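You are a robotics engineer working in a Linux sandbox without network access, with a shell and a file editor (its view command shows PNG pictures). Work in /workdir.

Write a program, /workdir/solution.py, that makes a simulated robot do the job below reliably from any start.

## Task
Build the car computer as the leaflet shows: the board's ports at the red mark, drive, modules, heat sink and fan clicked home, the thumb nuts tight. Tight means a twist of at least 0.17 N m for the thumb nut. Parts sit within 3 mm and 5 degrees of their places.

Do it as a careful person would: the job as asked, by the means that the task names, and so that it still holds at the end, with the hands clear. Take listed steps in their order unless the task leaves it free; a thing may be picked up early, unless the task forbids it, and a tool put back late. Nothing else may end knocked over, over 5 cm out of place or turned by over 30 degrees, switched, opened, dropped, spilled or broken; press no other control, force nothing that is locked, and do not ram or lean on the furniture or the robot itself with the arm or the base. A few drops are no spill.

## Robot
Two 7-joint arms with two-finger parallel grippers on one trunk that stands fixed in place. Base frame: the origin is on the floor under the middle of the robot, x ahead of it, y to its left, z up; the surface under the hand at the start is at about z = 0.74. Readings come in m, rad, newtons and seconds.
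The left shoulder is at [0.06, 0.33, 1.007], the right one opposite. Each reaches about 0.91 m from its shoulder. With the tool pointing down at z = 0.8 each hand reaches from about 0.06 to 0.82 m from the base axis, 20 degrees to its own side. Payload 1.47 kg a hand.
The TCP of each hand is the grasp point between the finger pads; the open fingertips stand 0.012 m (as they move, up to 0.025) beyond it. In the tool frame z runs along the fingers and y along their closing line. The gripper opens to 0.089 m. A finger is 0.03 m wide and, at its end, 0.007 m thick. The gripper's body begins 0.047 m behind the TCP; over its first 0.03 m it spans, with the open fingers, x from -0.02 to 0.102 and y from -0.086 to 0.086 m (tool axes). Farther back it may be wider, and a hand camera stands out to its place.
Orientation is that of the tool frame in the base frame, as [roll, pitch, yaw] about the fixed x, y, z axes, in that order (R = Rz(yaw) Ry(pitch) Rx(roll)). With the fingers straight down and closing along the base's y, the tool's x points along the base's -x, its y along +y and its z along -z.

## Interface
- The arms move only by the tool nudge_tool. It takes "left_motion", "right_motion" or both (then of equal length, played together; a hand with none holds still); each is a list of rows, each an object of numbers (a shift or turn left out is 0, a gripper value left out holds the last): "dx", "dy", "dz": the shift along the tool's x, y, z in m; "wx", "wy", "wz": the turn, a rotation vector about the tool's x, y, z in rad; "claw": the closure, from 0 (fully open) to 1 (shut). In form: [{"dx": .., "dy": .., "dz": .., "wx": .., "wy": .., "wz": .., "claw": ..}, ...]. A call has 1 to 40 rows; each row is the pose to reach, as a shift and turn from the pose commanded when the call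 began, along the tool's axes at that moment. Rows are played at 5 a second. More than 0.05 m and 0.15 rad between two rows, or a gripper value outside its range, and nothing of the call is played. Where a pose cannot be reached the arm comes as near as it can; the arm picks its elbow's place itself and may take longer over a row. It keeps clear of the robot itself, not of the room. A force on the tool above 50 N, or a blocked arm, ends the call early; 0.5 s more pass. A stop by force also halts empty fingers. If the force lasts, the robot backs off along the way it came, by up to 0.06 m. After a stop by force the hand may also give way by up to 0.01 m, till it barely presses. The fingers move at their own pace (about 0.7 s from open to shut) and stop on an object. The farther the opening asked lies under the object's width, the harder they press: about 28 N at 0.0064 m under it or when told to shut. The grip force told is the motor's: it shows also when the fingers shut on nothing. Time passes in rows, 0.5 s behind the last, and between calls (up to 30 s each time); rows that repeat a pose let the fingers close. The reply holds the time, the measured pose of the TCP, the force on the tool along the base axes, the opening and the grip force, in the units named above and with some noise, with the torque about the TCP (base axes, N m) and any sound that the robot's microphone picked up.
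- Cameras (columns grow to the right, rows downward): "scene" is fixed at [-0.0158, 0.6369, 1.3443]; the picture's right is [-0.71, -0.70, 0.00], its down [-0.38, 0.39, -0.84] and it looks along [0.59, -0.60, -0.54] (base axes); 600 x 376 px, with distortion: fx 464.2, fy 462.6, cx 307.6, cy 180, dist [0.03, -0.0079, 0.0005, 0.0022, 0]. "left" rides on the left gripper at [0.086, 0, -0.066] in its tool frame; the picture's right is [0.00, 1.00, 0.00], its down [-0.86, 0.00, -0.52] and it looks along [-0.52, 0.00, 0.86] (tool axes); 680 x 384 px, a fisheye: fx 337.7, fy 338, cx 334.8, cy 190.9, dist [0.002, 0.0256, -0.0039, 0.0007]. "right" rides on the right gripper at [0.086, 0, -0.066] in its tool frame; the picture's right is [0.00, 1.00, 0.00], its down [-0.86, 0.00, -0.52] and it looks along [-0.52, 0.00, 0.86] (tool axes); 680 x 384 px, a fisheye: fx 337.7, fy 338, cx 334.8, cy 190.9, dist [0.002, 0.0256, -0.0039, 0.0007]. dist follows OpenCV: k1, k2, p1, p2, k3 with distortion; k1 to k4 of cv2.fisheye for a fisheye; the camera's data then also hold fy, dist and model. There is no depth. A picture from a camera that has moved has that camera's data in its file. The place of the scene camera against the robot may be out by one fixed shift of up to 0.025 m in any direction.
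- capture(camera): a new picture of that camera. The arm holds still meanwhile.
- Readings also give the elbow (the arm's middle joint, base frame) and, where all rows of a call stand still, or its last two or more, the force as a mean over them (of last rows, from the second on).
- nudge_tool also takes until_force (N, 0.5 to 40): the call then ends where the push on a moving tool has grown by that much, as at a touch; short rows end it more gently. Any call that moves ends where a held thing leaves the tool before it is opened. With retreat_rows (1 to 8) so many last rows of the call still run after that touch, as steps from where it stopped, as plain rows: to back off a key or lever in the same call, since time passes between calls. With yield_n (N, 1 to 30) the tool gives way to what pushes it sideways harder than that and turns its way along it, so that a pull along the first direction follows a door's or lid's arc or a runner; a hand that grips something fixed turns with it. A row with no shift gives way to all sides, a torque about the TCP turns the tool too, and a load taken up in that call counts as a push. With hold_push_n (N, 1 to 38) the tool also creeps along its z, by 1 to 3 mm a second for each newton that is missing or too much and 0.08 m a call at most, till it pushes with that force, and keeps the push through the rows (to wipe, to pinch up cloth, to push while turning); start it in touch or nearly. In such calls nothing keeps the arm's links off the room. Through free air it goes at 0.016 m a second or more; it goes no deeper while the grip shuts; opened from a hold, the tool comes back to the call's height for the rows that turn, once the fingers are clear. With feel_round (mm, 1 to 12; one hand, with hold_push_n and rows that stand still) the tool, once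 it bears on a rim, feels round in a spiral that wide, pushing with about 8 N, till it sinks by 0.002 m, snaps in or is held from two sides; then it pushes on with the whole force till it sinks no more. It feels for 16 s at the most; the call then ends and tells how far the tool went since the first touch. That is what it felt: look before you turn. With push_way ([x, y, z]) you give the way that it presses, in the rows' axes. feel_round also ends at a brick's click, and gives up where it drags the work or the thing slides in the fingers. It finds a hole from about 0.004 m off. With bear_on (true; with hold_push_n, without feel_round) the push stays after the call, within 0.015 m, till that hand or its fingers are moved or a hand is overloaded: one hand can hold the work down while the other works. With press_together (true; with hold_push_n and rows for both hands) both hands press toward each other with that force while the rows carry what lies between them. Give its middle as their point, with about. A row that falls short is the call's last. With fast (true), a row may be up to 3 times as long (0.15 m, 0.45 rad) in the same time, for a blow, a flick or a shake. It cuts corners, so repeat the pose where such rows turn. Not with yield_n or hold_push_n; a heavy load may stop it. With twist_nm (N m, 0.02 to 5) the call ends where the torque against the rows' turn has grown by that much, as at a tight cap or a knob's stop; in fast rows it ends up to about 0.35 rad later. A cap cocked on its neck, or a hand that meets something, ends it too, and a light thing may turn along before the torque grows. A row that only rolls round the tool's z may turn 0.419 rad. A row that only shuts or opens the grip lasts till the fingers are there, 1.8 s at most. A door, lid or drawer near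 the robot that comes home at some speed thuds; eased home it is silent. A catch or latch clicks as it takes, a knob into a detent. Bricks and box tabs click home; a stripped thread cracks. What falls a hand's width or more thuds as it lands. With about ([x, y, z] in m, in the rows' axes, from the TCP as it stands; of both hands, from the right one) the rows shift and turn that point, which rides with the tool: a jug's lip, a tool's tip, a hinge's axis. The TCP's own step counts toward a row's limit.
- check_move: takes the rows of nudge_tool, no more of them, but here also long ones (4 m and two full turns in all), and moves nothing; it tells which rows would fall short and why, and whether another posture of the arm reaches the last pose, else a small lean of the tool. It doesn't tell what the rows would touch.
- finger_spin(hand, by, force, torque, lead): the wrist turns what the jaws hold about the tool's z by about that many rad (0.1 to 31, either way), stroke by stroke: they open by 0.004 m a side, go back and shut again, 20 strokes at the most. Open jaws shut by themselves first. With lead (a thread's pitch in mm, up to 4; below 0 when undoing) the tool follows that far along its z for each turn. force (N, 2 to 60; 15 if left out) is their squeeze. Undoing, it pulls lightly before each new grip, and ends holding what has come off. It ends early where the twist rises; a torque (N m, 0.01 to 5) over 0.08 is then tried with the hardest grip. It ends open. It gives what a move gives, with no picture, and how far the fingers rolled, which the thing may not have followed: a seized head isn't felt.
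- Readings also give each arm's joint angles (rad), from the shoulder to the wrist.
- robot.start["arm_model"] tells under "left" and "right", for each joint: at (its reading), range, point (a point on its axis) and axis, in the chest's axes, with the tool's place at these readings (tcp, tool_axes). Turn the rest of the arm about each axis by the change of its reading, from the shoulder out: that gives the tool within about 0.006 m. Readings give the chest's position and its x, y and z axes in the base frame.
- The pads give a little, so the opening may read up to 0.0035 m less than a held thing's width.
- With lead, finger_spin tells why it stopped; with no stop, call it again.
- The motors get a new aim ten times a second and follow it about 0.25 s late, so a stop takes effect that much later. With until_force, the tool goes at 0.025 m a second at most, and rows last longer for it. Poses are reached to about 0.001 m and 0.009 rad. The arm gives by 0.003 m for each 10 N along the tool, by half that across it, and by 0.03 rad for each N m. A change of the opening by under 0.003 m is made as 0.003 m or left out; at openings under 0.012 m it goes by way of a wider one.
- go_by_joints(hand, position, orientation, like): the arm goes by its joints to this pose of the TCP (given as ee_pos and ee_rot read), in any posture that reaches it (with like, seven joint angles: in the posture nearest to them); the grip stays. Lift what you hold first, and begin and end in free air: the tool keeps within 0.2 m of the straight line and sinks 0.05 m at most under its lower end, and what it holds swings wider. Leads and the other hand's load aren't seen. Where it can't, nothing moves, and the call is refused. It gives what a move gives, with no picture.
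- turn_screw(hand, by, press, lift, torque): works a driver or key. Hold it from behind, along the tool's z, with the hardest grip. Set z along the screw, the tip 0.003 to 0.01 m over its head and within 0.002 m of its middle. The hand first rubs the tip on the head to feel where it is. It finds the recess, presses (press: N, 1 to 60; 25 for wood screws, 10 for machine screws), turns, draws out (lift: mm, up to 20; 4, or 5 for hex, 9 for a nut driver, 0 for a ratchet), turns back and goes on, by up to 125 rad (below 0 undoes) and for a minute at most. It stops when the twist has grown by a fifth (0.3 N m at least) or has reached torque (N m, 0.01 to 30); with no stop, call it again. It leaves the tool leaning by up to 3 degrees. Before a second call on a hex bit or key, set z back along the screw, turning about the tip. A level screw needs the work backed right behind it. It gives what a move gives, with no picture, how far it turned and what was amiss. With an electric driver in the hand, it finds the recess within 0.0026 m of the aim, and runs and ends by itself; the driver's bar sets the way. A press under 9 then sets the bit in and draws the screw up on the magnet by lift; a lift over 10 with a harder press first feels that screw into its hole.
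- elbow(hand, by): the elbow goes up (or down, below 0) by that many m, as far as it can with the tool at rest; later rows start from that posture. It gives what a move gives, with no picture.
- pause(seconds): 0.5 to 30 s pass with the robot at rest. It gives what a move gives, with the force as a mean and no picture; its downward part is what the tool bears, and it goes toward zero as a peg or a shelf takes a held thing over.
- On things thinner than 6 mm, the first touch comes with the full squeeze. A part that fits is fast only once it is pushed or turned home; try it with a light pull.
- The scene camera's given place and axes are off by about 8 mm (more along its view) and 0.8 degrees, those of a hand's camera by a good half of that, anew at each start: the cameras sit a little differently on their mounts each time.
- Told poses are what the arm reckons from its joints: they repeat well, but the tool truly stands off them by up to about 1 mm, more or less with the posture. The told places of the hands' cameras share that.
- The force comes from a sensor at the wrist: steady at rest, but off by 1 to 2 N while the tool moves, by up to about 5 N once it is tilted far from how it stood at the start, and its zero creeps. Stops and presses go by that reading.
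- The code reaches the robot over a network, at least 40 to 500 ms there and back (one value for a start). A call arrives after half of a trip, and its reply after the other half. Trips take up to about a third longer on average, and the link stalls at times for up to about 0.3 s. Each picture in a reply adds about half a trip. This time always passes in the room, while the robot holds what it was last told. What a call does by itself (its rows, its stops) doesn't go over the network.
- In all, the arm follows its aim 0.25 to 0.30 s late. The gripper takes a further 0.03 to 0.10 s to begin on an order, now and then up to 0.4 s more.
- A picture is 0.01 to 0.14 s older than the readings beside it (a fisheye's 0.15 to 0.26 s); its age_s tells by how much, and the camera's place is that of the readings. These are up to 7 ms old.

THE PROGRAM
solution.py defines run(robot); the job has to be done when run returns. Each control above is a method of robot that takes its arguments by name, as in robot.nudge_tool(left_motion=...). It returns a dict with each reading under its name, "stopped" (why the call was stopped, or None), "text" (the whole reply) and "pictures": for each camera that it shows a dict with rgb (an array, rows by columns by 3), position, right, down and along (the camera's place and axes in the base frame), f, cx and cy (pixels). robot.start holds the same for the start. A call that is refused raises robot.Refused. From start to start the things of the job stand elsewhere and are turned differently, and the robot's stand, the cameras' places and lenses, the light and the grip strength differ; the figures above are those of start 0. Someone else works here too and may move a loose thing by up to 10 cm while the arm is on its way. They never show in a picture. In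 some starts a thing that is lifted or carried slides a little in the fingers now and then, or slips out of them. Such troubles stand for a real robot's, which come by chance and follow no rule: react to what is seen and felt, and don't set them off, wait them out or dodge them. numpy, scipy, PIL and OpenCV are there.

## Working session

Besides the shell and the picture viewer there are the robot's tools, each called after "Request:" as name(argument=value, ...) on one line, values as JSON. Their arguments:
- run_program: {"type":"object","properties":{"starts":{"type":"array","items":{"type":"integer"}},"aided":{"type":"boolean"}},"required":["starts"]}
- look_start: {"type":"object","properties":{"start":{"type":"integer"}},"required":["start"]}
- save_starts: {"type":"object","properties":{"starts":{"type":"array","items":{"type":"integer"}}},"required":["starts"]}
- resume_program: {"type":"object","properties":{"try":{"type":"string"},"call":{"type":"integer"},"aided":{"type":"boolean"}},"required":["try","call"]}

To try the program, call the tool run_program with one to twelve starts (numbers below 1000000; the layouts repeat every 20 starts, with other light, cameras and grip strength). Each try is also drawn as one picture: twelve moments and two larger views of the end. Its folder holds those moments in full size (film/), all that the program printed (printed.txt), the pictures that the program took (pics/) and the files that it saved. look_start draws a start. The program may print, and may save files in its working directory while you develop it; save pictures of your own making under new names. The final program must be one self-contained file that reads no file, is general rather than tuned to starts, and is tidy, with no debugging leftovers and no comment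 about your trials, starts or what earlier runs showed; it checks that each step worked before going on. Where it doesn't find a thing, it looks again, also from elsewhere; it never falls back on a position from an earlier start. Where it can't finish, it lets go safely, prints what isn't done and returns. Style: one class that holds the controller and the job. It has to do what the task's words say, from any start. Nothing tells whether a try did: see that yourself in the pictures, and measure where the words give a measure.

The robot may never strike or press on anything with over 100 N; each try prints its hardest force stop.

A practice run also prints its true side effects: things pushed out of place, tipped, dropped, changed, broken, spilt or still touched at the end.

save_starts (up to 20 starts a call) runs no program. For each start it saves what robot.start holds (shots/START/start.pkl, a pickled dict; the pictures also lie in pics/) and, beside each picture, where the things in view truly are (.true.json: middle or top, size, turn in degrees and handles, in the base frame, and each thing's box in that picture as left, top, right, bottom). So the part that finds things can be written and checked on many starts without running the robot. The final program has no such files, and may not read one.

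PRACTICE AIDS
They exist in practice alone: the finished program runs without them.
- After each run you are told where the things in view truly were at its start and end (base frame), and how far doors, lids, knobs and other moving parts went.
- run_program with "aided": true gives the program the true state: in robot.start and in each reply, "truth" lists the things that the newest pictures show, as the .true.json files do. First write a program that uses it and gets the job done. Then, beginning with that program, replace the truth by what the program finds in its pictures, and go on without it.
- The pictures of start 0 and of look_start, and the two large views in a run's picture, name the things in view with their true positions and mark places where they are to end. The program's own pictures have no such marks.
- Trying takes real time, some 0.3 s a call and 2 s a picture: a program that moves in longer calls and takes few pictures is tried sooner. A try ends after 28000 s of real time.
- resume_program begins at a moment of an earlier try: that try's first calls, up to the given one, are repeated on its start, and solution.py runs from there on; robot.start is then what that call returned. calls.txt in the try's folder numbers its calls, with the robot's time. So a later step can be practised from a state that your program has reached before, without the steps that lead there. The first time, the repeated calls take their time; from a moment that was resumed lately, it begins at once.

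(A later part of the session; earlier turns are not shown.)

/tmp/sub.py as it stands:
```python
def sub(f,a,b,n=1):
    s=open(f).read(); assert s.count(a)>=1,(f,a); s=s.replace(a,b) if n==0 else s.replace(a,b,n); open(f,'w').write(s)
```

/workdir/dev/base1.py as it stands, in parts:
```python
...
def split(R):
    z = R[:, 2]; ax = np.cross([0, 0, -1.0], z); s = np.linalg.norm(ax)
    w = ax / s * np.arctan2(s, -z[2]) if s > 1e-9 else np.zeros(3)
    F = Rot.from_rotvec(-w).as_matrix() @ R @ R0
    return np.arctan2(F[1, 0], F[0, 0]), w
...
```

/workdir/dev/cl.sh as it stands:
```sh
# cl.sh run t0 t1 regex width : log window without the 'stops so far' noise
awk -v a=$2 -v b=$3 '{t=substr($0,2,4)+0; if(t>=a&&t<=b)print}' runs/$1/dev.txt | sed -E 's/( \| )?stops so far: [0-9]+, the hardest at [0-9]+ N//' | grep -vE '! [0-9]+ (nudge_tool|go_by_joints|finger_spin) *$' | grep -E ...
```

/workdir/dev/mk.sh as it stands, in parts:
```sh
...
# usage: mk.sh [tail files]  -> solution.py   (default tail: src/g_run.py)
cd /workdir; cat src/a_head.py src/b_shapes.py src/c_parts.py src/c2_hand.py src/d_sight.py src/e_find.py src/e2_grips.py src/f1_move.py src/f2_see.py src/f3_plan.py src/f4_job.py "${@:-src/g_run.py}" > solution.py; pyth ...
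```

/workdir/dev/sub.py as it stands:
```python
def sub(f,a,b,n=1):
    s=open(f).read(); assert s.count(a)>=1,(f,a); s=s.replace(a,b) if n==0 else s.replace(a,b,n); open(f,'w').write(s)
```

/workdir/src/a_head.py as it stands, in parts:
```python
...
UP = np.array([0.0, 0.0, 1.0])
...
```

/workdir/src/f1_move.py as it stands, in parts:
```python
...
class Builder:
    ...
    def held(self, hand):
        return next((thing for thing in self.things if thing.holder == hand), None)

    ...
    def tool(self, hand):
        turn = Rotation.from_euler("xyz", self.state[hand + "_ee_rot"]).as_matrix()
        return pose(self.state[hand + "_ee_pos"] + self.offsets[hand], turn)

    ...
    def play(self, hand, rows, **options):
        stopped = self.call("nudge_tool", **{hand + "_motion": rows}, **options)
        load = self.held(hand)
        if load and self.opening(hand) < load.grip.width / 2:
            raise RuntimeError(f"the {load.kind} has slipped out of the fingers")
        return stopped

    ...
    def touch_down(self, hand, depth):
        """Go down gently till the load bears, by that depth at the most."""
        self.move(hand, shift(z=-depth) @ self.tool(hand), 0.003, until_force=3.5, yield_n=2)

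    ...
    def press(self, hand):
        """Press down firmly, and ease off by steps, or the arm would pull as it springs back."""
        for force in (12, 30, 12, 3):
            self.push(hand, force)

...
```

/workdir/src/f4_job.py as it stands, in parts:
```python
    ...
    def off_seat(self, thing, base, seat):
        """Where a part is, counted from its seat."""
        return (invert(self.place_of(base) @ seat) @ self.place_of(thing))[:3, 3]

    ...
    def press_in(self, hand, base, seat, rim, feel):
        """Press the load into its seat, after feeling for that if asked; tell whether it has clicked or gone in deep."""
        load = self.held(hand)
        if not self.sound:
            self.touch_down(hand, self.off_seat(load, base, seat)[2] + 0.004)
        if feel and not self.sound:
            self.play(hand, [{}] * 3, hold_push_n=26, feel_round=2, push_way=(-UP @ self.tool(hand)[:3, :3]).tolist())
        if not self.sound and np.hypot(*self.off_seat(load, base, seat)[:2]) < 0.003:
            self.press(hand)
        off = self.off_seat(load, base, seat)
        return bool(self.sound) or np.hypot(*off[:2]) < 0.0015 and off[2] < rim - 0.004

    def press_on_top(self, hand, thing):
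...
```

```bash
cd /workdir && ls runs | sed 's/_start.*//' | sort | uniq -c | tr '\n' ' '; cat > dev/clk.py <<'EOF'
import glob,re,sys,collections
C=collections.Counter()
for d in sorted(sum((glob.glob(f'runs/{r}_start*') for r in sys.argv[1:]),[])):
    try: L=open(d+'/dev.txt').read().split('\n')
    except: continue
    cur=None; seq=[]
    def flush():
        if cur and cur[0] in('drive','power','memory','sink','fan'):
            k=' '.join(seq); C[cur[0],k]+=1
            if 'snap' not in k or 'pop' in k: print(d,cur,k)
    for l in L:
        m=re.search(r'===== (\w+) try (\d)',l)
        if m: flush(); cur=(m[1],m[2],l[:6]); seq=[]; continue
        m=re.search(r'heard: ([\w, ]+)',l)
        if m: seq.append('<'+m[1].strip()+'>')
        m=re.search(r'\]\s+(down|feel|push \d+)',l)
        if m: seq.append(m[1].replace('ush ',''))
        if 'TROUBLE' in l: seq.append('T')
        if '] put' in l: seq.append('put')
    flush()
for k,v in sorted(C.items()): print(v,k)
EOF
python3 dev/clk.py 020 021 022 023 | cut -c1-170
```

```text
      1 002       1 003       1 004       1 005       4 006       1 007       1 008       1 009      12 010       3 011       1 012       1 013      12 014       1 016       1 017       1 018      12 019      12 023       1 024       8 025 runs/023_start84 ('drive', '0', '[  71]') down p30 p1 down feel p1 down feel p30 p1 down feel p30 p1 down feel p30 p1 down feel p30 p1 put T
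runs/023_start84 ('drive', '1', '[ 343]') down <snap> p30 <pop> p1 down feel p30 p1 down feel p30 p1 down feel p30 p1 down feel p30 p1 down feel p30 p1 put T
runs/023_start88 ('sink', '0', '[ 444]') down p30 p1 down feel p30 p1 down feel p30 p1 down feel p30 p1 down feel p1 down feel p30 p1 put T
runs/023_start88 ('sink', '1', '[ 706]') down <snap> p30 <pop> p1 down feel p1 down <snap> feel <pop> p1 down feel <snap> p30 p1
runs/023_start88 ('fan', '0', '[ 834]') down <snap> p30 <pop> p1 down feel <snap> p30 <pop> p1 down feel <snap> p30 <pop> p1 down feel p30 p1 down feel p30 p1 down feel p
runs/023_start88 ('fan', '1', '[1097]') down p30 p1 down feel p30 p1 down feel p30 p1 down feel p1 down feel p1 down feel p30 p1 put T
runs/023_start88 ('fan', '2', '[1358]') down <snap> p30 <pop> p1 down feel <snap> p30 p1
runs/023_start90 ('drive', '0', '[  71]') put down <snap> p30 <pop> p1 down feel <snap> p30 <pop> p1 down <snap> feel p1
runs/023_start90 ('memory', '0', '[ 415]') T
runs/023_start93 ('fan', '0', '[ 463]') T
runs/023_start94 ('drive', '0', '[  81]') <thud> T
runs/023_start94 ('fan', '0', '[ 555]') T
runs/023_start95 ('drive', '0', '[  72]') down <snap> p30 <pop> p1 down feel <snap> p30 p1
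1 ('drive', '<thud> T')
1 ('drive', 'down <snap> p30 <pop> p1 down feel <snap> p30 p1')
1 ('drive', 'down <snap> p30 <pop> p1 down feel p30 p1 down feel p30 p1 down feel p30 p1 down feel p30 p1 down feel p30 p1 put T')
10 ('drive', 'down <snap> p30 p1')
1 ('drive', 'down p30 p1 down feel p1 down feel p30 p1 down feel p30 p1 down feel p30 p1 down feel p30 p1 put T')
1 ('drive', 'put down <snap> p30 <pop> p1 down feel <snap> p30 <pop> p1 down <snap> feel p1')
2 ('fan', 'T')
1 ('fan', 'down <snap> p30 <pop> p1 down feel <snap> p30 <pop> p1 down feel <snap> p30 <pop> p1 down feel p30 p1 down feel p30 p1 down feel p30 p1 put T')
1 ('fan', 'down <snap> p30 <pop> p1 down feel <snap> p30 p1')
10 ('fan', 'down <snap> p30 p1')
1 ('fan', 'down p30 p1 down feel p30 p1 down feel p30 p1 down feel p1 down <snap> feel p1')
1 ('fan', 'down p30 p1 down feel p30 p1 down feel p30 p1 down feel p1 down feel p1 down feel p30 p1 put T')
1 ('memory', 'T')
10 ('memory', 'down <snap> feel p1')
2 ('memory', 'down feel <snap> p30 p1')
9 ('power', 'down <snap> feel p1')
3 ('power', 'put down <snap> feel p1')
1 ('sink', 'down <snap> p30 <pop> p1 down feel p1 down <snap> feel <pop> p1 down feel <snap> p30 p1')
11 ('sink', 'down <snap> p30 p1')
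1 ('sink', 'down p30 p1 down feel p30 p1 down feel p30 p1 down feel p30 p1 down feel p1 down feel p30 p1 put T')
```

```bash
cd /workdir && for n in 103 104 106 109 110 114 116 117; do echo "== $n"; awk '/===== sink try 0/{f=1} /===== sink try 1|===== fan try 0/{f=0} f' runs/025_start$n/dev.txt | sed -E 's/( \| )?stops so far: [0-9]+, the hardest at [0-9]+ N//' | grep -vE '! [0-9]+ (nudge_tool|go_by_joints|finger_spin) *$' | grep -E "top|TOP|TROUBLE|heard" | cut -c1-230; done | head -80
```

```text
== 103
[1146] TOP sink slant 0
[1152]     top down [-0.   0.1 -2. ] F [0.1 0.3 1.1]
[1155]     top push 12.0 r0.0 [ 1.  -0.3 -2.4] F [-0.3  0.5 11.6]
[1158]     ! 549 nudge_tool heard: snap
[1158]     top push 30.0 r0.0 [ 0.5 -0.2 -3.4] F [-1.4  1.1 30.5]
[1161]     top push 12.0 r0.0 [-0.8  0.5 -3.3] F [ 1.8 -0.4 12.1]
[1164]     top push 3.0 r0.0 [-2.1  1.3 -3.2] F [ 1.4 -0.6  2.9]
== 104
[ 635] TROUBLE  the board is not where it was
== 106
[ 789]   findTOP memory  | rest [0.12, 0.12]
[ 834] TOP sink slant 0
[ 839]     top down [-0.3 -0.4 -2.5] F [-0.5  0.   3.1]
[ 841]     top push 12.0 r0.0 [ 0.1 -0.5 -2.6] F [-0.5 -0.1 11.4]
[ 842]     ! 476 nudge_tool heard: snap | stopped in row 4 (left hand): the force on the tool passed its limit at 50 N (the readings are from after the stop); the commanded pose is now the measured one
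[ 842]     top push 30.0 r0.0 [-0.1 -0.4 -3.5] F [ 0.  -0.3  0.4]
[ 845]     top push 12.0 r0.0 [ 1.2 -1.2 -3.9] F [-1.1  0.1 12.9]
[ 847]     top push 3.0 r0.0 [-0.7  0.  -3.7] F [ 1.1 -0.7  3.3]
== 109
[ 645] TOP sink slant 0
[ 650]     top down [ 0.1 -0.2 -2.2] F [0.3 0.2 1.2]
[ 652]     top push 12.0 r0.0 [ 0.9 -0.6 -2.2] F [-0.1  0.3 12.1]
[ 655]     ! 380 nudge_tool heard: snap
[ 655]     top push 30.0 r0.0 [ 0.8 -0.5 -3.4] F [-0.8  1.1 29.5]
[ 657]     top push 12.0 r0.0 [-0.  -0.1 -3.3] F [ 2.7 -1.3 11.2]
[ 660]     top push 3.0 r0.0 [-1.2  0.6 -3.3] F [ 1.8 -0.6  2.8]
== 110
[ 678] TOP sink slant 0
[ 683]     top down [-0.4  0.  -2.4] F [0.7 0.1 0.7]
[ 685]     top push 12.0 r0.0 [ 0.2 -0.4 -2.7] F [ 0.1  0.  12.3]
[ 688]     ! 394 nudge_tool heard: snap
[ 688]     top push 30.0 r0.0 [-0.1  0.  -3.7] F [-1.9  0.9 30.9]
[ 690]     top push 12.0 r0.0 [-0.9  0.4 -3.6] F [ 0.   0.2 12.6]
[ 693]     top push 3.0 r0.0 [-2.4  1.1 -3.4] F [ 0.4 -0.7  3.2]
== 114
[ 540] TOP sink slant 0
[ 545]     top down [ 0.  -0.  -2.7] F [0.3 0.4 0.6]
[ 547]     top push 12.0 r0.0 [ 1.4 -0.8 -3. ] F [-0.5  0.4 11.7]
[ 550]     ! 320 nudge_tool heard: snap
[ 550]     top push 30.0 r0.0 [ 1.3 -0.9 -4.2] F [-0.8  1.  29.4]
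[ 551]     ! 321 nudge_tool  | stopped in row 3 (left hand): the force on the tool passed its limit at 50 N (the readings are from after the stop); the commanded pose is now the measured one
[ 551]     top push 12.0 r0.0 [ 0.4 -0.6 -3.8] F [-0.3  0.5  1.3]
[ 553]     top push 3.0 r0.0 [ 0.3 -0.6 -3.8] F [-0.5  0.7  3.3]
== 116
[ 889] TOP sink slant 1
[ 894]     top down [ 0.3 -0.9  2.3] F [ 0.3 -0.3 -0.3]
[ 895]     ! 454 nudge_tool  | stopped in row 4 (left hand): the force on the tool passed its limit at 50 N (the readings are from after the stop); the commanded pose is now the measured one
[ 895]     top push 12.0 r0.0 [ 2.4 -0.3  0.8] F [ 0.1 -0.4 -0.2]
[ 897]     ! 455 nudge_tool  | stopped in row 6 (left hand): the force on the tool passed its limit at 50 N (the readings are from after the stop); the commanded pose is now the measured one
[ 897]     top push 30.0 r0.0 [ 9.6 -1.6  0.4] F [ 0.1 -1.1  1.8]
[ 899]     top push 12.0 r0.0 [12.8 -1.7 -1. ] F [0.1 0.5 9.5]
[ 902]     top push 3.0 r0.0 [11.7 -1.4  0.5] F [ 0.9 -1.   3. ]
[ 903] TROUBLE  the sink does not click home
== 117
[ 742] TOP sink slant 0
[ 747]     top down [ 0.  -0.1 -2.2] F [-0.2 -0.3  1.2]
[ 750]     top push 12.0 r0.0 [ 1.1 -0.9 -2.7] F [-0.6 -0.6 12. ]
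[ 752]     ! 362 nudge_tool heard: snap
[ 752]     top push 30.0 r0.0 [ 0.9 -0.8 -3.8] F [ 0.6 -0.6 29.1]
[ 755]     top push 12.0 r0.0 [-0.3 -0.2 -3.7] F [ 0.8 -0.7 11.5]
[ 758]     top push 3.0 r0.0 [-1.6  0.5 -3.6] F [ 1.6 -1.2  3.3]
```

```bash
cd /workdir && for d in runs/025_start* runs/023_start* runs/019_start*; do echo -n "$(basename $d):$(grep -o 'hardest at [0-9]* N' $d/dev.txt | tail -1 | grep -o '[0-9]*') "; done; echo; python3 - <<'EOF'
exec(open('dev/sub.py').read())
sub('src/f4_job.py','''        """Press the load into its seat, after feeling for that if asked; tell whether it has clicked or gone in deep."""
        load = self.held(hand)
        if not self.sound:
            self.touch_down(hand, self.off_seat(load, base, seat)[2] + 0.004)
        if feel and not self.sound:
            self.play(hand, [{}] * 3, hold_push_n=26, feel_round=2, push_way=(-UP @ self.tool(hand)[:3, :3]).tolist())
        if not self.sound and np.hypot(*self.off_seat(load, base, seat)[:2]) < 0.003:
            self.press(hand)
        off = self.off_seat(load, base, seat)
        return bool(self.sound) or np.hypot(*off[:2]) < 0.0015 and off[2] < rim - 0.004
''','''        """Press the load into its seat, after feeling for that if asked; tell whether it can be let go there.

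        That is so when it has clicked, or when it stands in its seat and is broad enough to be pressed on from the top.
        """
        load = self.held(hand)
        if self.sound != "snap":
            self.touch_down(hand, self.off_seat(load, base, seat)[2] + 0.004)
        if self.sound != "snap" and feel:
            self.play(hand, [{}] * 3, hold_push_n=26, feel_round=2, push_way=(-UP @ self.tool(hand)[:3, :3]).tolist())
        if self.sound != "snap" and np.hypot(*self.off_seat(load, base, seat)[:2]) < 0.003:
            self.press(hand)
        off = self.off_seat(load, base, seat)
        stands = self.sound == "pop" or np.hypot(*off[:2]) < 0.0015 and off[2] < rim - 0.004
        return self.sound == "snap" or stands and load.kind != "memory"
''')
EOF
cat dev/sm.sh; cat src/c_parts.py src/c2_hand.py
```

```text
025_start103: 025_start104: 025_start106:50 025_start109: 025_start110: 025_start114:50 025_start116:50 025_start117:50 023_start81: 023_start83: 023_start84:50 023_start86: 023_start88: 023_start90: 023_start93: 023_start94: 023_start95: 023_start96: 023_start97: 023_start99: 019_start60: 019_start62: 019_start64: 019_start65:50 019_start68: 019_start69: 019_start71: 019_start72: 019_start73: 019_start75: 019_start77: 019_start78: 
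export OMP_NUM_THREADS=1; while [ $# -gt 0 ]; do (python3 dev/smoke.py $1 > /tmp/a.txt 2>&1 & python3 dev/smoke.py $2 > /tmp/b.txt 2>&1; wait); for f in a b; do echo "-- $1"; grep -v "^\[ *[0-9]*\]   \|inspect\|=====\|take [a-z]* [a-z]* c[01]" /tmp/$f.txt | cut -c1-120 | head -14; shift; done; done


# ---------------------------------------------------------------- the parts, each with its origin under its middle

POSTS = [(x, y) for x in (-56, 56) for y in (-46, 46)]
WALL = box(None, -600, 1000, -100, 0, -40, 900)
SOLIDS = dict(
    chassis=box("grey", -90, 90, -75, 75, 6.4, 9.4) + box("red", -35, 35, 62, 71, 10, 13.5)
    + both_ways(box("black", 39.4, 43, -31, 31, 10, 15.7) + box("black", 24, 43, 27.4, 31, 10, 15.7)
                + box("black", 24, 43, -31, -27.4, 10, 15.7))
    + sum((rod("yellow", x, y, 5.6, 10, 29) + rod("metal", x, y, 2.9, 29, 87.7) for x, y in POSTS), []),
    drive=box("grey", -38.6, 38.6, -26.6, 26.6, 0, 9.3) + box("white", -30, 30, -21, 8.6, 9.5, 9.52)
    + box("blue", -30, 30, 8.6, 21, 9.5, 9.52),
    board=box("green", -66, 66, -56, 56, 0.4, 2) + sum((rod("hole", x, y, 3.7, 2, 2.02) for x, y in POSTS), [])
    + sum((box("metal", x - 8.8, x + 8.8, 37, 54.8, 2, 18) for x in (-20, 0, 20)), [])
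    + frame("black", -44, 8, -23, 29, 2, 6.7, 2.5) + box("metal", -33, -3, -12, 18, 2, 4)
    + frame("yellow", 31, 41, -37, 37, 2, 8.8, 2.5) + frame("white", -30, 20, -52, -36, 2, 8.8, 2.5),
    power=box("ivory", -22, 22, -5, 5, 0, 11.9) + box("bright", -22, 22, -5, 5, 11.9, 11.905)
    + box("yellow", -22, 22, -0.8, 0.8, 11.9, 33)
    + both_ways(box("dull", -17.5, -6.5, -4.8, -0.8, 17.8, 28.8) + box("dull", -3.2, 3.8, -2, -0.8, 19.3, 26.3)
                + box(None, 8, 16, -5, -0.8, 13, 31)),
    memory=box("green", -0.8, 0.8, -33.7, 33.7, 3.6, 30.2) + box("gold", -0.8, 0.8, -33.7, 33.7, 0, 3.6)
    + both_ways(sum((box("chip", 0.8, 2, y - 5.9, y + 5.9, 8.4, 25.8) for y in (-24, -8, 8, 24)), [])),
    sink=box("metal", -22.8, 22.8, -22.8, 22.8, 0, 15) + frame("black", -23, 23, -23, 23, 15, 18, 2.5),
    fan=box("black", -19.8, 19.8, -19.8, 19.8, 0.5, 11.5) + rod("blue", 0, 0, 7, 11.5, 11.8),
    spacer=rod("red", 0, 0, 7, 0, 42) + rod("hole", 0, 0, 3.6, -0.02, 0) + rod("hole", 0, 0, 3.6, 42, 42.02),
    cover=box("glass", -68, 68, -58, 58, 0.5, 4) + box("metal", -23.8, 23.8, -5.6, 5.6, 4, 21.8)
    + sum((rod("hole", x, y, 3.7, 4, 4.02) for x, y in POSTS), []),
    nut=rod("yellow", 0, 0, 12.5, 6, 15) + rod("yellow", 0, 0, 7, 0, 6)
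    + rod("hole", 0, 0, 3.2, -0.02, 0) + rod("hole", 0, 0, 3.2, 15, 15.02),
    left_mat=box("brown", -130, 130, -135, 135, 0, 8) + box("pale", 15, 105, 11, 19, 8, 17)
    + box("pale", 15, 105, 81, 89, 8, 17) + frame("pale", 34.5, 115.5, -83.5, -66.5, 8, 16, 5.5)
    + frame("pale", -13, 9, -108, -52, 8, 14, 4.5),
    right_mat=box("brown", -130, 130, -110, 110, 0, 8) + box("pale", 20, 110, -39, -31, 8, 17)
    + box("pale", 20, 110, 31, 39, 8, 17) + sum((rod("pale", -40, y, 2, 8, 16) for y in (-78, -26, 26, 78)), []),
    leaflet=box("white", 7, 307, -210, 210, 0, 2) + box(None, 0, 7, -210, 210, 0, 2),
    wall=WALL, room=WALL + box(None, 0, 1000, 0, 1200, -40, 0),
)
LEAFLET_SLOPE = 1.05
SHAPES = {name: make_shape(solids) for name, solids in SOLIDS.items()}


# ---------------------------------------------------------------- the gripper, in the tool's frame

MOUNT = pose([0.0864, 0, -0.0664], [-0.426, -0.426, 1.5284])
MOUNT_SPREAD = np.array([0.005, 0.005, 0.010, 0.008, 0.008, 0.008])
VIEW_SPREAD = np.array([0.0003, 0.0003, 0.0003, 0.0013, 0.0013, 0.0013])


@functools.lru_cache(maxsize=64)
def finger_shape(opening):
    side, tip = opening / 2 / MM, tip_length(opening) / MM
    return make_shape(both_ways(box("black", -14.6, 15, side + 0.15, side + 7.6, tip - 26, tip - 2.2)
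                                + box(None, -17, 17, side - 2, side + 30, tip - 60, tip - 25.9)
                                + box(None, -11, 16, side + 7.6, side + 30, tip - 26, tip - 7)), spacing=1.5)


@functools.lru_cache(maxsize=64)
def gripper_shape(opening):
    """What hides the view of the hand's own camera."""
    side, tip = opening / 2 / MM, tip_length(opening) / MM
    return make_shape(both_ways(box(None, -17, 17, side - 0.3, side + 9, tip - 42, tip + 1)
                                + box(None, -11, 11, side + 2, side + 16, tip - 50, tip - 4)
                                + box(None, -14, 14, side - 6, side + 46, tip - 90, tip - 38)))


@functools.lru_cache(maxsize=64)
def hull_shape(opening):
    """The room that the gripper and the wrist take up."""
    side, tip = opening / 2 / MM, tip_length(opening) / MM
    finger = box("black", -15, 15, side, side + 7.6, tip - 40, tip)
    for out, behind in ((13, 8), (22, 30), (33, 42), (46, 52)):
        finger += box("black", -10, 10, side + 7, side + out, tip - behind - 36, tip - behind)
    return make_shape(both_ways(finger) + box("black", -22, 27, -54, 54, -75, -47) + box("black", -54, 39, -54, 54, -150, -70)
                      + box("black", 27, 106, -17, 17, -100, -53) + rod("black", 0, 0, 50, -290, -150), spacing=4)
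```

```bash
cd /workdir && cat src/e_find.py
```

```text
# ---------------------------------------------------------------- finding things by their colours

# A colour is a set of bounds: weights on lightness, redness and blueness against the table's wood, and the least sum.
COOL, WARM, PALE, DEEP, LIGHT, DARK = (0, -1, 1), (0, 1, -1), (0, 1, 1), (0, -1, -1), (0.5, 0, 0), (-0.5, 0, 0)
COLOURS = dict(
    red=[((0, 1, 0.5), 0.33)], green=[(DEEP, 0.18), (COOL, 0.1)], yellow=[(DEEP, 0.2), (WARM, 0.3)],
    blue=[(COOL, 0.75), ((0, 0, 1), 0.42)], grey=[(COOL, 0.28), (WARM, -0.75), (PALE, -0.12)],
    glass=[(COOL, 0.12), (WARM, -0.42), (PALE, -0.12), (DARK, 0.0), (LIGHT, -0.45)],
    white=[(COOL, 0.15), (WARM, -0.6), (PALE, -0.12), (LIGHT, -0.25)], black=[(DARK, 0.35), (COOL, 0.05)],
    ivory=[(COOL, 0.08), (WARM, -0.6), (PALE, -0.12), (LIGHT, -0.35)],
    metal=[(COOL, 0.12), (WARM, -0.7), (PALE, -0.15)], chip=[(DARK, 0.42)], contacts=[(DEEP, 0.15), (WARM, -0.12)],
    brown=[(WARM, -0.15), (COOL, -0.4), (DARK, 0.1), ((0, 2, 2), 0.06)],
    bare=[(WARM, -0.15), ((0, -2, -2), -0.06), (LIGHT, -0.35)],
    wood=[(WARM, -0.15), (COOL, -0.5), (PALE, -0.17), (DEEP, -0.27)])
KEY_COLOUR = dict(chassis="grey", drive="blue", board="green", power="yellow", memory="green", sink="black",
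                  fan="blue", spacer="red", cover="glass", nut="yellow")
KEY_ON_TOP = dict(KEY_COLOUR, memory="chip")
SIMILAR = dict(black=["black", "chip", "dull"], chip=["black", "dull"], yellow=["yellow", "gold"], glass=["glass", "grey"])
ON_SIDE = [spin(x=np.pi / 2), spin(x=-np.pi / 2)]
RESTS = dict(power=ON_SIDE, memory=[spin(y=np.pi / 2)], spacer=ON_SIDE[:1], nut=[ON_SIDE[0], spin(x=0.8), spin(x=np.pi)],
             fan=ON_SIDE[:1], sink=ON_SIDE[:1] + [spin(y=np.pi / 2)])
# The poses that a part's own is easily taken for.
MIX_UPS = dict(power=[shift(x=step * MM) for step in (-15, -7, 7, 15)], memory=[shift(y=step * MM) for step in (-15, -7, 7, 15)],
               nut=[shift(z=0.021) @ spin(x=np.pi)])
ROUND = ("spacer", "nut")
MODULES = ("power", "memory")
TABLE = 0.74
CELL = 0.004


def tones(view):
    logs = np.log(cv2.GaussianBlur(view.image, (0, 0), 0.8) + 8)
    return np.dstack([logs[..., 1], logs[..., 0] - logs[..., 1], logs[..., 2] - logs[..., 1]])


def learn_wood(view):
    """Note how the bare table looks to this camera."""
    tone = tones(view)[::4, ::4].reshape(-1, 3)
    tone = tone[(np.abs(tone[:, 1] - 0.23) < 0.12) & (np.abs(tone[:, 2] + 0.35) < 0.15)]
    if len(tone) > 2000 or not view.eye.wood:
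        view.eye.wood.append(np.median(tone[tone[:, 0] >= np.percentile(tone[:, 0], 60)], axis=0))


def colour_maps(view, colours, blockers):
    """How well each pixel shows each colour; a last layer tells where the view is free."""
    tone = tones(view) - np.median(view.eye.wood, axis=0).astype(np.float32)
    layers = [np.min([np.clip((tone @ np.float32(w) - least) / 0.16 + 0.5, 0, 1) for w, least in COLOURS[c]], axis=0)
              for c in colours]
    rows, columns = tone.shape[:2]
    pixels = np.stack(np.meshgrid(np.arange(2, columns, 4), np.arange(2, rows, 4)), -1)
    camera = camera_of(view)
    rays = to_rays(view, pixels.reshape(-1, 2)) @ camera[:3, :3].T
    covered = hidden([(gripper_shape(view.opening), view.tool), *blockers], camera[:3, 3], camera[:3, 3] + 2 * rays)
    free = cv2.resize(cv2.erode((~covered).reshape(pixels.shape[:2]).astype(np.float32), None), (columns, rows))
    free[[0, -1]] = free[:, [0, -1]] = 0
    return np.dstack([layer * free for layer in layers] + [free])


@functools.lru_cache(maxsize=None)
def probes(kind, key):
    """Points on a thing's faces with their normals and colours, most of them of the key colour."""
    shape, random, found = SHAPES[kind], np.random.default_rng(1), {}
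    for colour, is_round, low, high in zip(shape.colours, shape.round, shape.low, shape.high):
        half = (high - low) / 2
        areas = np.prod(half) / half
        axis = random.choice(3, 300, p=areas / areas.sum())
        normals = np.eye(3)[axis] * random.choice([-1, 1], (300, 1))
        points = np.where(normals != 0, normals, random.uniform(-0.92, 0.92, (300, 3)))
        if is_round:
            normals[axis < 2] = points[axis < 2] = unit(points[axis < 2] * [1, 1, 0])
            points[axis < 2, 2] = random.uniform(-0.92, 0.92, np.sum(axis < 2))
        keep = np.hypot(*points.T[:2]) < (1.01 if is_round else 2)
        points = (low + high) / 2 + points * half
        keep &= clearance(shape, points + 0.6 * MM * normals) > 0.59 * MM
        keep &= (normals[:, 2] > -0.5) | (kind in RESTS)
        if colour in COLOURS:
            found.setdefault(colour, []).extend(np.c_[points, normals][keep])
    share = {colour: 60 if colour == key else 24 for colour in found}
    rows = np.vstack([random.permutation(found[colour])[:share[colour]] for colour in found])
    layer = np.concatenate([[k] * min(share[colour], len(found[colour])) for k, colour in enumerate(found)])
    return SimpleNamespace(kind=kind, points=rows[:, :3], normals=rows[:, 3:], layer=layer, colours=[*found, "wood"],
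                           key=list(found).index(key))


def lowest(shape, places):
    """Height of the shape's lowest point in each pose."""
    slope, half = places[..., 2, None, :3], (shape.high - shape.low) / 2
    flat = np.where(shape.round, np.hypot(slope[..., 0], slope[..., 1]) * half[:, 0],
                    np.sum(np.abs(slope[..., :2]) * half[:, :2], -1))
    depth = np.sum(slope * (shape.low + half), -1) - flat - np.abs(slope[..., 2]) * half[:, 2]
    return places[..., 2, 3] + depth.min(-1)


def colour_score(probe, places, views, maps, detail=1.0):
    """For each pose, how well the pictures show the thing's colours there, and its ground around it."""
    shape, key = SHAPES[probe.kind], probe.key
    turns, origins = places[:, :3, :3].transpose(0, 2, 1), places[:, None, :3, 3]
    angles = (np.arange(24) + 0.5) * np.pi / 12
    ring = np.c_[np.cos(angles), np.sin(angles), 0 * angles]
    if probe.kind in RESTS:
        ring = shape.middle[None] @ turns + origins + ring * (shape.radius + 6 * MM)
        ring[..., 2] = lowest(shape, places)[:, None]
    else:
        half = shape.half + 10 * MM
        ring = (shape.middle * [1, 1, 0] + half * ring / np.abs(ring).max(1, keepdims=True)) @ turns + origins
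    points = np.concatenate([probe.points @ turns + origins, ring], 1).astype(np.float32)
    normals = np.concatenate([probe.normals @ turns, np.broadcast_to(UP, ring.shape)], 1)
    layer = np.r_[probe.layer, [len(probe.colours) - 1] * 24]
    shown = seen = 0
    for view, layers in zip(views, maps):
        facing = np.clip(3 * np.sum(normals * unit(camera_of(view)[:3, 3] - points), -1), 0, 1)
        column, row = np.clip(np.rint(project(view, points)), 0, np.array(layers.shape[1::-1]) - 1).astype(int).T
        shown, seen = shown + facing * layers[row.T, column.T, layer], seen + facing * layers[row.T, column.T, -1]
    groups = np.eye(len(probe.colours))[layer]
    share = shown @ groups / (seen @ groups + 0.15 * groups.sum(0))
    weights = np.full(len(probe.colours), detail)
    weights[[key, -1]] = 2, 1.5
    return (np.exp(np.log(share + 0.15) @ weights / weights.sum()) - 0.15) * np.minimum(1, 4 * share[:, key])


def jiggle(places, pivot, scale, random):
    """Copies of the poses, shifted and turned at random about a point of the thing."""
    steps = random.normal(size=(len(places), 6)) * scale
    moved = places.copy()
    moved[:, :3, :3] = Rotation.from_rotvec(steps[:, 3:]).as_matrix() @ places[:, :3, :3]
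    moved[:, :3, 3] += steps[:, :3] + (places - moved)[:, :3, :3] @ pivot
    return moved


def propose(probe, views, maps, region, askew=False):
    """Likely poses of a thing, the best first, with its middle and its foot between the region's two corners."""
    shape, random = SHAPES[probe.kind], np.random.default_rng(len(views))
    key, pivot, size = probe.key, shape.middle, 2 * shape.radius
    rests, (low, high), loose = np.array([np.eye(4)] * 2 + RESTS.get(probe.kind, [])), region, probe.kind != "chassis"

    def score(places, detail):
        spots = np.c_[(places[:, :3, :3] @ pivot + places[:, :3, 3])[:, :2], lowest(shape, places)]
        outside = np.abs(np.clip(spots, low - 0.002, high + 0.002) - spots).sum(1)
        return colour_score(probe, places, views, maps, detail) - 20 * outside

    seeds = []
    for view, layers in zip(views, maps):
        pixels = np.argwhere(layers[..., key] > 0.6)[:, ::-1]
        spots = on_level(view, pixels, (low[2] + high[2]) / 2)[:, :2]
        border = size / 2 + high[2] - low[2]
        keep = np.all((spots > low[:2] - border) & (spots < high[:2] + border), 1)
        if keep.sum() > 3:
            _, cell, crowd = np.unique(spots[keep] // size @ [1, 1000], return_inverse=True, return_counts=True)
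            odds, count = 1 / np.maximum(crowd[cell], 20), 6000 // len(views)
            places = jiggle(rests[random.integers(len(rests), size=count)], pivot, [0, 0, 0, 0, 0, 100], random)
            if askew:
                places, count = np.concatenate([places, jiggle(places, pivot, [0, 0, 0, 0.4, 0.4, 0], random)]), 2 * count
            places[:, 2, 3] += random.uniform(low[2], high[2], count) - lowest(shape, places)
            anchors = np.einsum("nij,nj->ni", places[:, :3, :3], random.choice(probe.points[probe.layer == key], count))
            chosen = random.choice(pixels[keep], count, p=odds / odds.sum())
            places[:, :3, 3] = on_level(view, chosen, places[:, 2, 3] + anchors[:, 2]) - anchors
            seeds.append(places)
    if not seeds:
        return []
    places = np.concatenate(seeds)
    scores = score(places, 0.3)
    scale = np.array([0.1 * size, 0.1 * size, 0.004 * loose, 0.12 * loose, 0.12 * loose, 0.25])
    for shrink, count in zip((1, 0.7, 0.5, 0.4, 0.3, 0.2, 0.15, 0.1), (24, 24, 16, 16, 12, 12, 12, 12)):
        best = places[distinct(places, scores, pivot, 0.3 * size, count)]
        brood = jiggle(np.repeat(best, 50, axis=0), pivot, scale * shrink, random)
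        places = np.concatenate([brood] + [best @ spin(z=k * np.pi / 2) for k in range(4)])
        scores = score(places, 1.3 - shrink)
    best = distinct(places, scores, pivot, 0.3 * size, 8)
    return [places[k] for k in best if scores[k] > max(0.15, 0.6 * scores.max())]


def distinct(places, scores, pivot, apart, count):
    """Indices of the best poses; of those near one another only a few, and only if they are turned differently."""
    middles, scores, chosen = places[:, :3, :3] @ pivot + places[:, :3, 3], scores.copy(), []
    for _ in range(count):
        k = int(np.argmax(scores))
        close = np.linalg.norm(middles - middles[k], axis=1) < apart
        alike = np.sum(places[:, :3, :3] * places[k, :3, :3], (1, 2)) > 2.5
        scores[close] -= 0.12
        scores[close & alike] = -np.inf
        chosen.append(k)
    return chosen


def at_rest(kind, place, rests):
    """The poses near this one in which a thing lies on the table, a mat or its rails in one of the given ways."""
    ups, up = [rest[2, :3] for rest in rests], place[2, :3]
    if kind in ROUND:
        ups = [np.r_[unit(up[:2] + 1e-6) * np.hypot(*other[:2]), other[2]] for other in ups]
    middle = carry(place, SHAPES[kind].middle)
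    place = shift(*middle) @ swing(place[:3, :3] @ max(ups, key=up.dot), UP) @ shift(*-middle) @ place
    foot = lowest(SHAPES[kind], place) - TABLE
    return [shift(z=height - foot) @ place for height in (0, 0.008, 0.017) if abs(height - foot) < 0.0115]


def on_table(place):
    return shift(*place[:2, 3], TABLE) @ spin(z=heading(place))


def is_borne(kind, place, ground):
    """Whether a thing in this pose stands on something, and not in it."""
    points = carry(place, SHAPES[kind].points)
    if np.mean(distance_from(ground, points + 0.003 * UP) < 0) > 0.05:
        return False
    return points[:, 2].min() < TABLE + 0.002 or gap([(SHAPES[kind], shift(z=-0.0015) @ place)], ground, MM) < 0


def fit_level(kind, place, views, blockers, reaches):
    """Fit a thing that can only slide and turn on the level."""
    axes = place[2, :3] ** 2
    spread = np.r_[0.0006 * axes + 0.01 * (1 - axes), 0.2 * axes + 0.004 * (1 - axes)]
    return fit(SHAPES[kind], place, views, spread, reaches, blockers)


def measure(kind, place, views, blockers, reaches=(6, 4, 3, 2, 2)):
    """Fit a loose thing; it is taken to be at rest on a level, unless the pictures say otherwise."""
    free = fit(SHAPES[kind], place, views, [0.01, 0.01, 0.01, 0.2, 0.2, 0.2], reaches, blockers)
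    starts = at_rest(kind, free.pose, [np.eye(4), *RESTS.get(kind, [])])
    if tilt(free.pose) > 0.1:
        starts += at_rest(kind, place, [np.eye(4)])
    starts = [start for start in starts if is_borne(kind, start, blockers)]
    free.match *= 0.93
    return max([free] + [fit_level(kind, start, views, blockers, reaches) for start in starts], key=lambda r: r.match)


def look_alikes(colour, others):
    """Those pieces of the other things that have about this colour."""
    pieces = []
    for shape, place in others:
        same = np.isin(shape.colours, SIMILAR.get(colour, colour))
        if same.any():
            piece = dict(vars(shape), low=shape.low[same] - MM, high=shape.high[same] + MM, round=shape.round[same])
            pieces.append((SimpleNamespace(**piece), place))
    return pieces


def detect(kind, views, region, others, ground, hints, on_top):
    """The ways in which the views may show a thing of this kind among the others, or on top of them, the best first."""
    key = (KEY_ON_TOP if on_top else KEY_COLOUR)[kind]
    probe = probes(kind, key)
    maps = [colour_maps(view, probe.colours, look_alikes(key, others) if on_top else others) for view in views]
    for layers in maps if on_top else ():
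        layers[..., -2] = layers[..., -1] - layers[..., probe.key]

    def rate(place):
        result = measure(kind, place, views, others + ground, (8, 6, 4, 3, 2, 2))
        result.score = result.match * np.sqrt(max(colour_score(probe, result.pose[None], views, maps)[0], 0))
        return result

    results = sorted(map(rate, [*hints, *propose(probe, views, maps, region, on_top)]), key=lambda result: -result.score)
    results += [rate(result.pose @ other) for result in results[:2] for other in MIX_UPS.get(kind, [])]
    return sorted(results, key=lambda result: -result.score)


def from_above(views, colours, points):
    """How well the views show each of the colours at a grid of points; zero where none of them sees it."""
    seen = sum(sample(colour_maps(view, colours, []), project(view, points)) for view in views)
    return np.moveaxis(seen[..., :-1] / (seen[..., -1:] + 0.1), -1, 0)


def level_grid(middle, reach, height):
    steps = np.arange(-reach, reach + CELL / 2, CELL)
    return np.dstack(np.broadcast_arrays(middle[0] + steps[:, None], middle[1] + steps, height))


def find_patch(views, colour, size, middle):
    """The pose of a rectangle of this colour and size on the bare table, near the middle and facing the robot."""
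    points = level_grid(middle, 0.4, TABLE + 0.007)
    inside, outside = from_above(views, [colour, "bare"], points)
    cells = np.rint(np.array(size[::-1]) / CELL / 2).astype(int) * 2 + 1
    found, count = [], len(points)
    for yaw in np.arange(-24, 25, 1.5):
        turn = cv2.getRotationMatrix2D((count // 2, count // 2), -yaw, 1)
        turned = cv2.warpAffine(inside - outside, turn, (count, count))
        small, large = (cv2.boxFilter(turned, -1, (cells + more).tolist(), normalize=False) for more in (0, 12))
        near = (2 * small - large)[count // 4:-count // 4, count // 4:-count // 4]
        row, column = np.array(np.unravel_index(near.argmax(), near.shape)) + count // 4 - count // 2
        found.append((near.max(), shift(*middle[:2], TABLE) @ spin(z=np.radians(yaw)) @ shift(row * CELL, column * CELL)))
    return max(found, key=lambda entry: entry[0])[1]


def find_corner(views, middle):
    """The table's near right corner, where its bare wood ends at the floor and at the wall."""
    points = level_grid(middle, 0.7, TABLE)
    bare, = from_above(views, ["bare"], points)
    corner = []
    for axis, first, last, breadth in ((0, -0.4, -0.12, 0.35), (1, -0.68, -0.42, 0.15)):
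        along, across = np.moveaxis(points[..., axis] - middle[axis], axis, 0)[:, 0], np.abs(points[..., 1 - axis] - middle[1 - axis])
        profile = np.mean(bare, axis=1 - axis, where=across < breadth)
        rise = np.convolve(profile, [1] * 4 + [0] + [-1] * 4, "same") * (along > first) * (along < last)
        corner.append(middle[axis] + along[rise.argmax()])
    return corner
```

```bash
cd /workdir && grep -n "stands" src/f4_job.py && timeout 560 bash dev/sm.sh 20 23
```

```text
94:        That is so when it has clicked, or when it stands in its seat and is broad enough to be pressed on from the top.
104:        stands = self.sound == "pop" or np.hypot(*off[:2]) < 0.0015 and off[2] < rim - 0.004
105:        return self.sound == "snap" or stands and load.kind != "memory"
108:        """Press a part that stands in its seat home with the tips of the shut fingers."""
-- 20
[ 225] take spacer left c2.3 w14 d15 slant 0/0 open 28/22 v39
The computer is built.
-- 23
[   4] take chassis left c5.6 w62 d5 slant 0/0 open 67/67 v0
[  15] SLIDE chassis True [-40.  10.   0.]
[  15] look_round [610.2  55.4 787. ] v 1
[  60] take board left c6.8 w10 d4 slant 7/11 open 24/24 v11
[  89] take power left c6.6 w44 d6 slant 45/45 open 58/58 v17
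[  98] put [469.2 255.4 740. ] t0
[ 300] take spacer right c2.3 w14 d15 slant 0/0 open 28/22 v53
[ 362] take cover right c3.4 w48 d13 slant 11/11 open 62/62 v65
[ 487] put [ 544.2 -119.6  748. ] t0
[ 528] take cover left c2.0 w48 d15 slant 0/0 open 62/56 v97
[ 537] SLIDE cover True [0. 0. 0.]
The computer is built.
```

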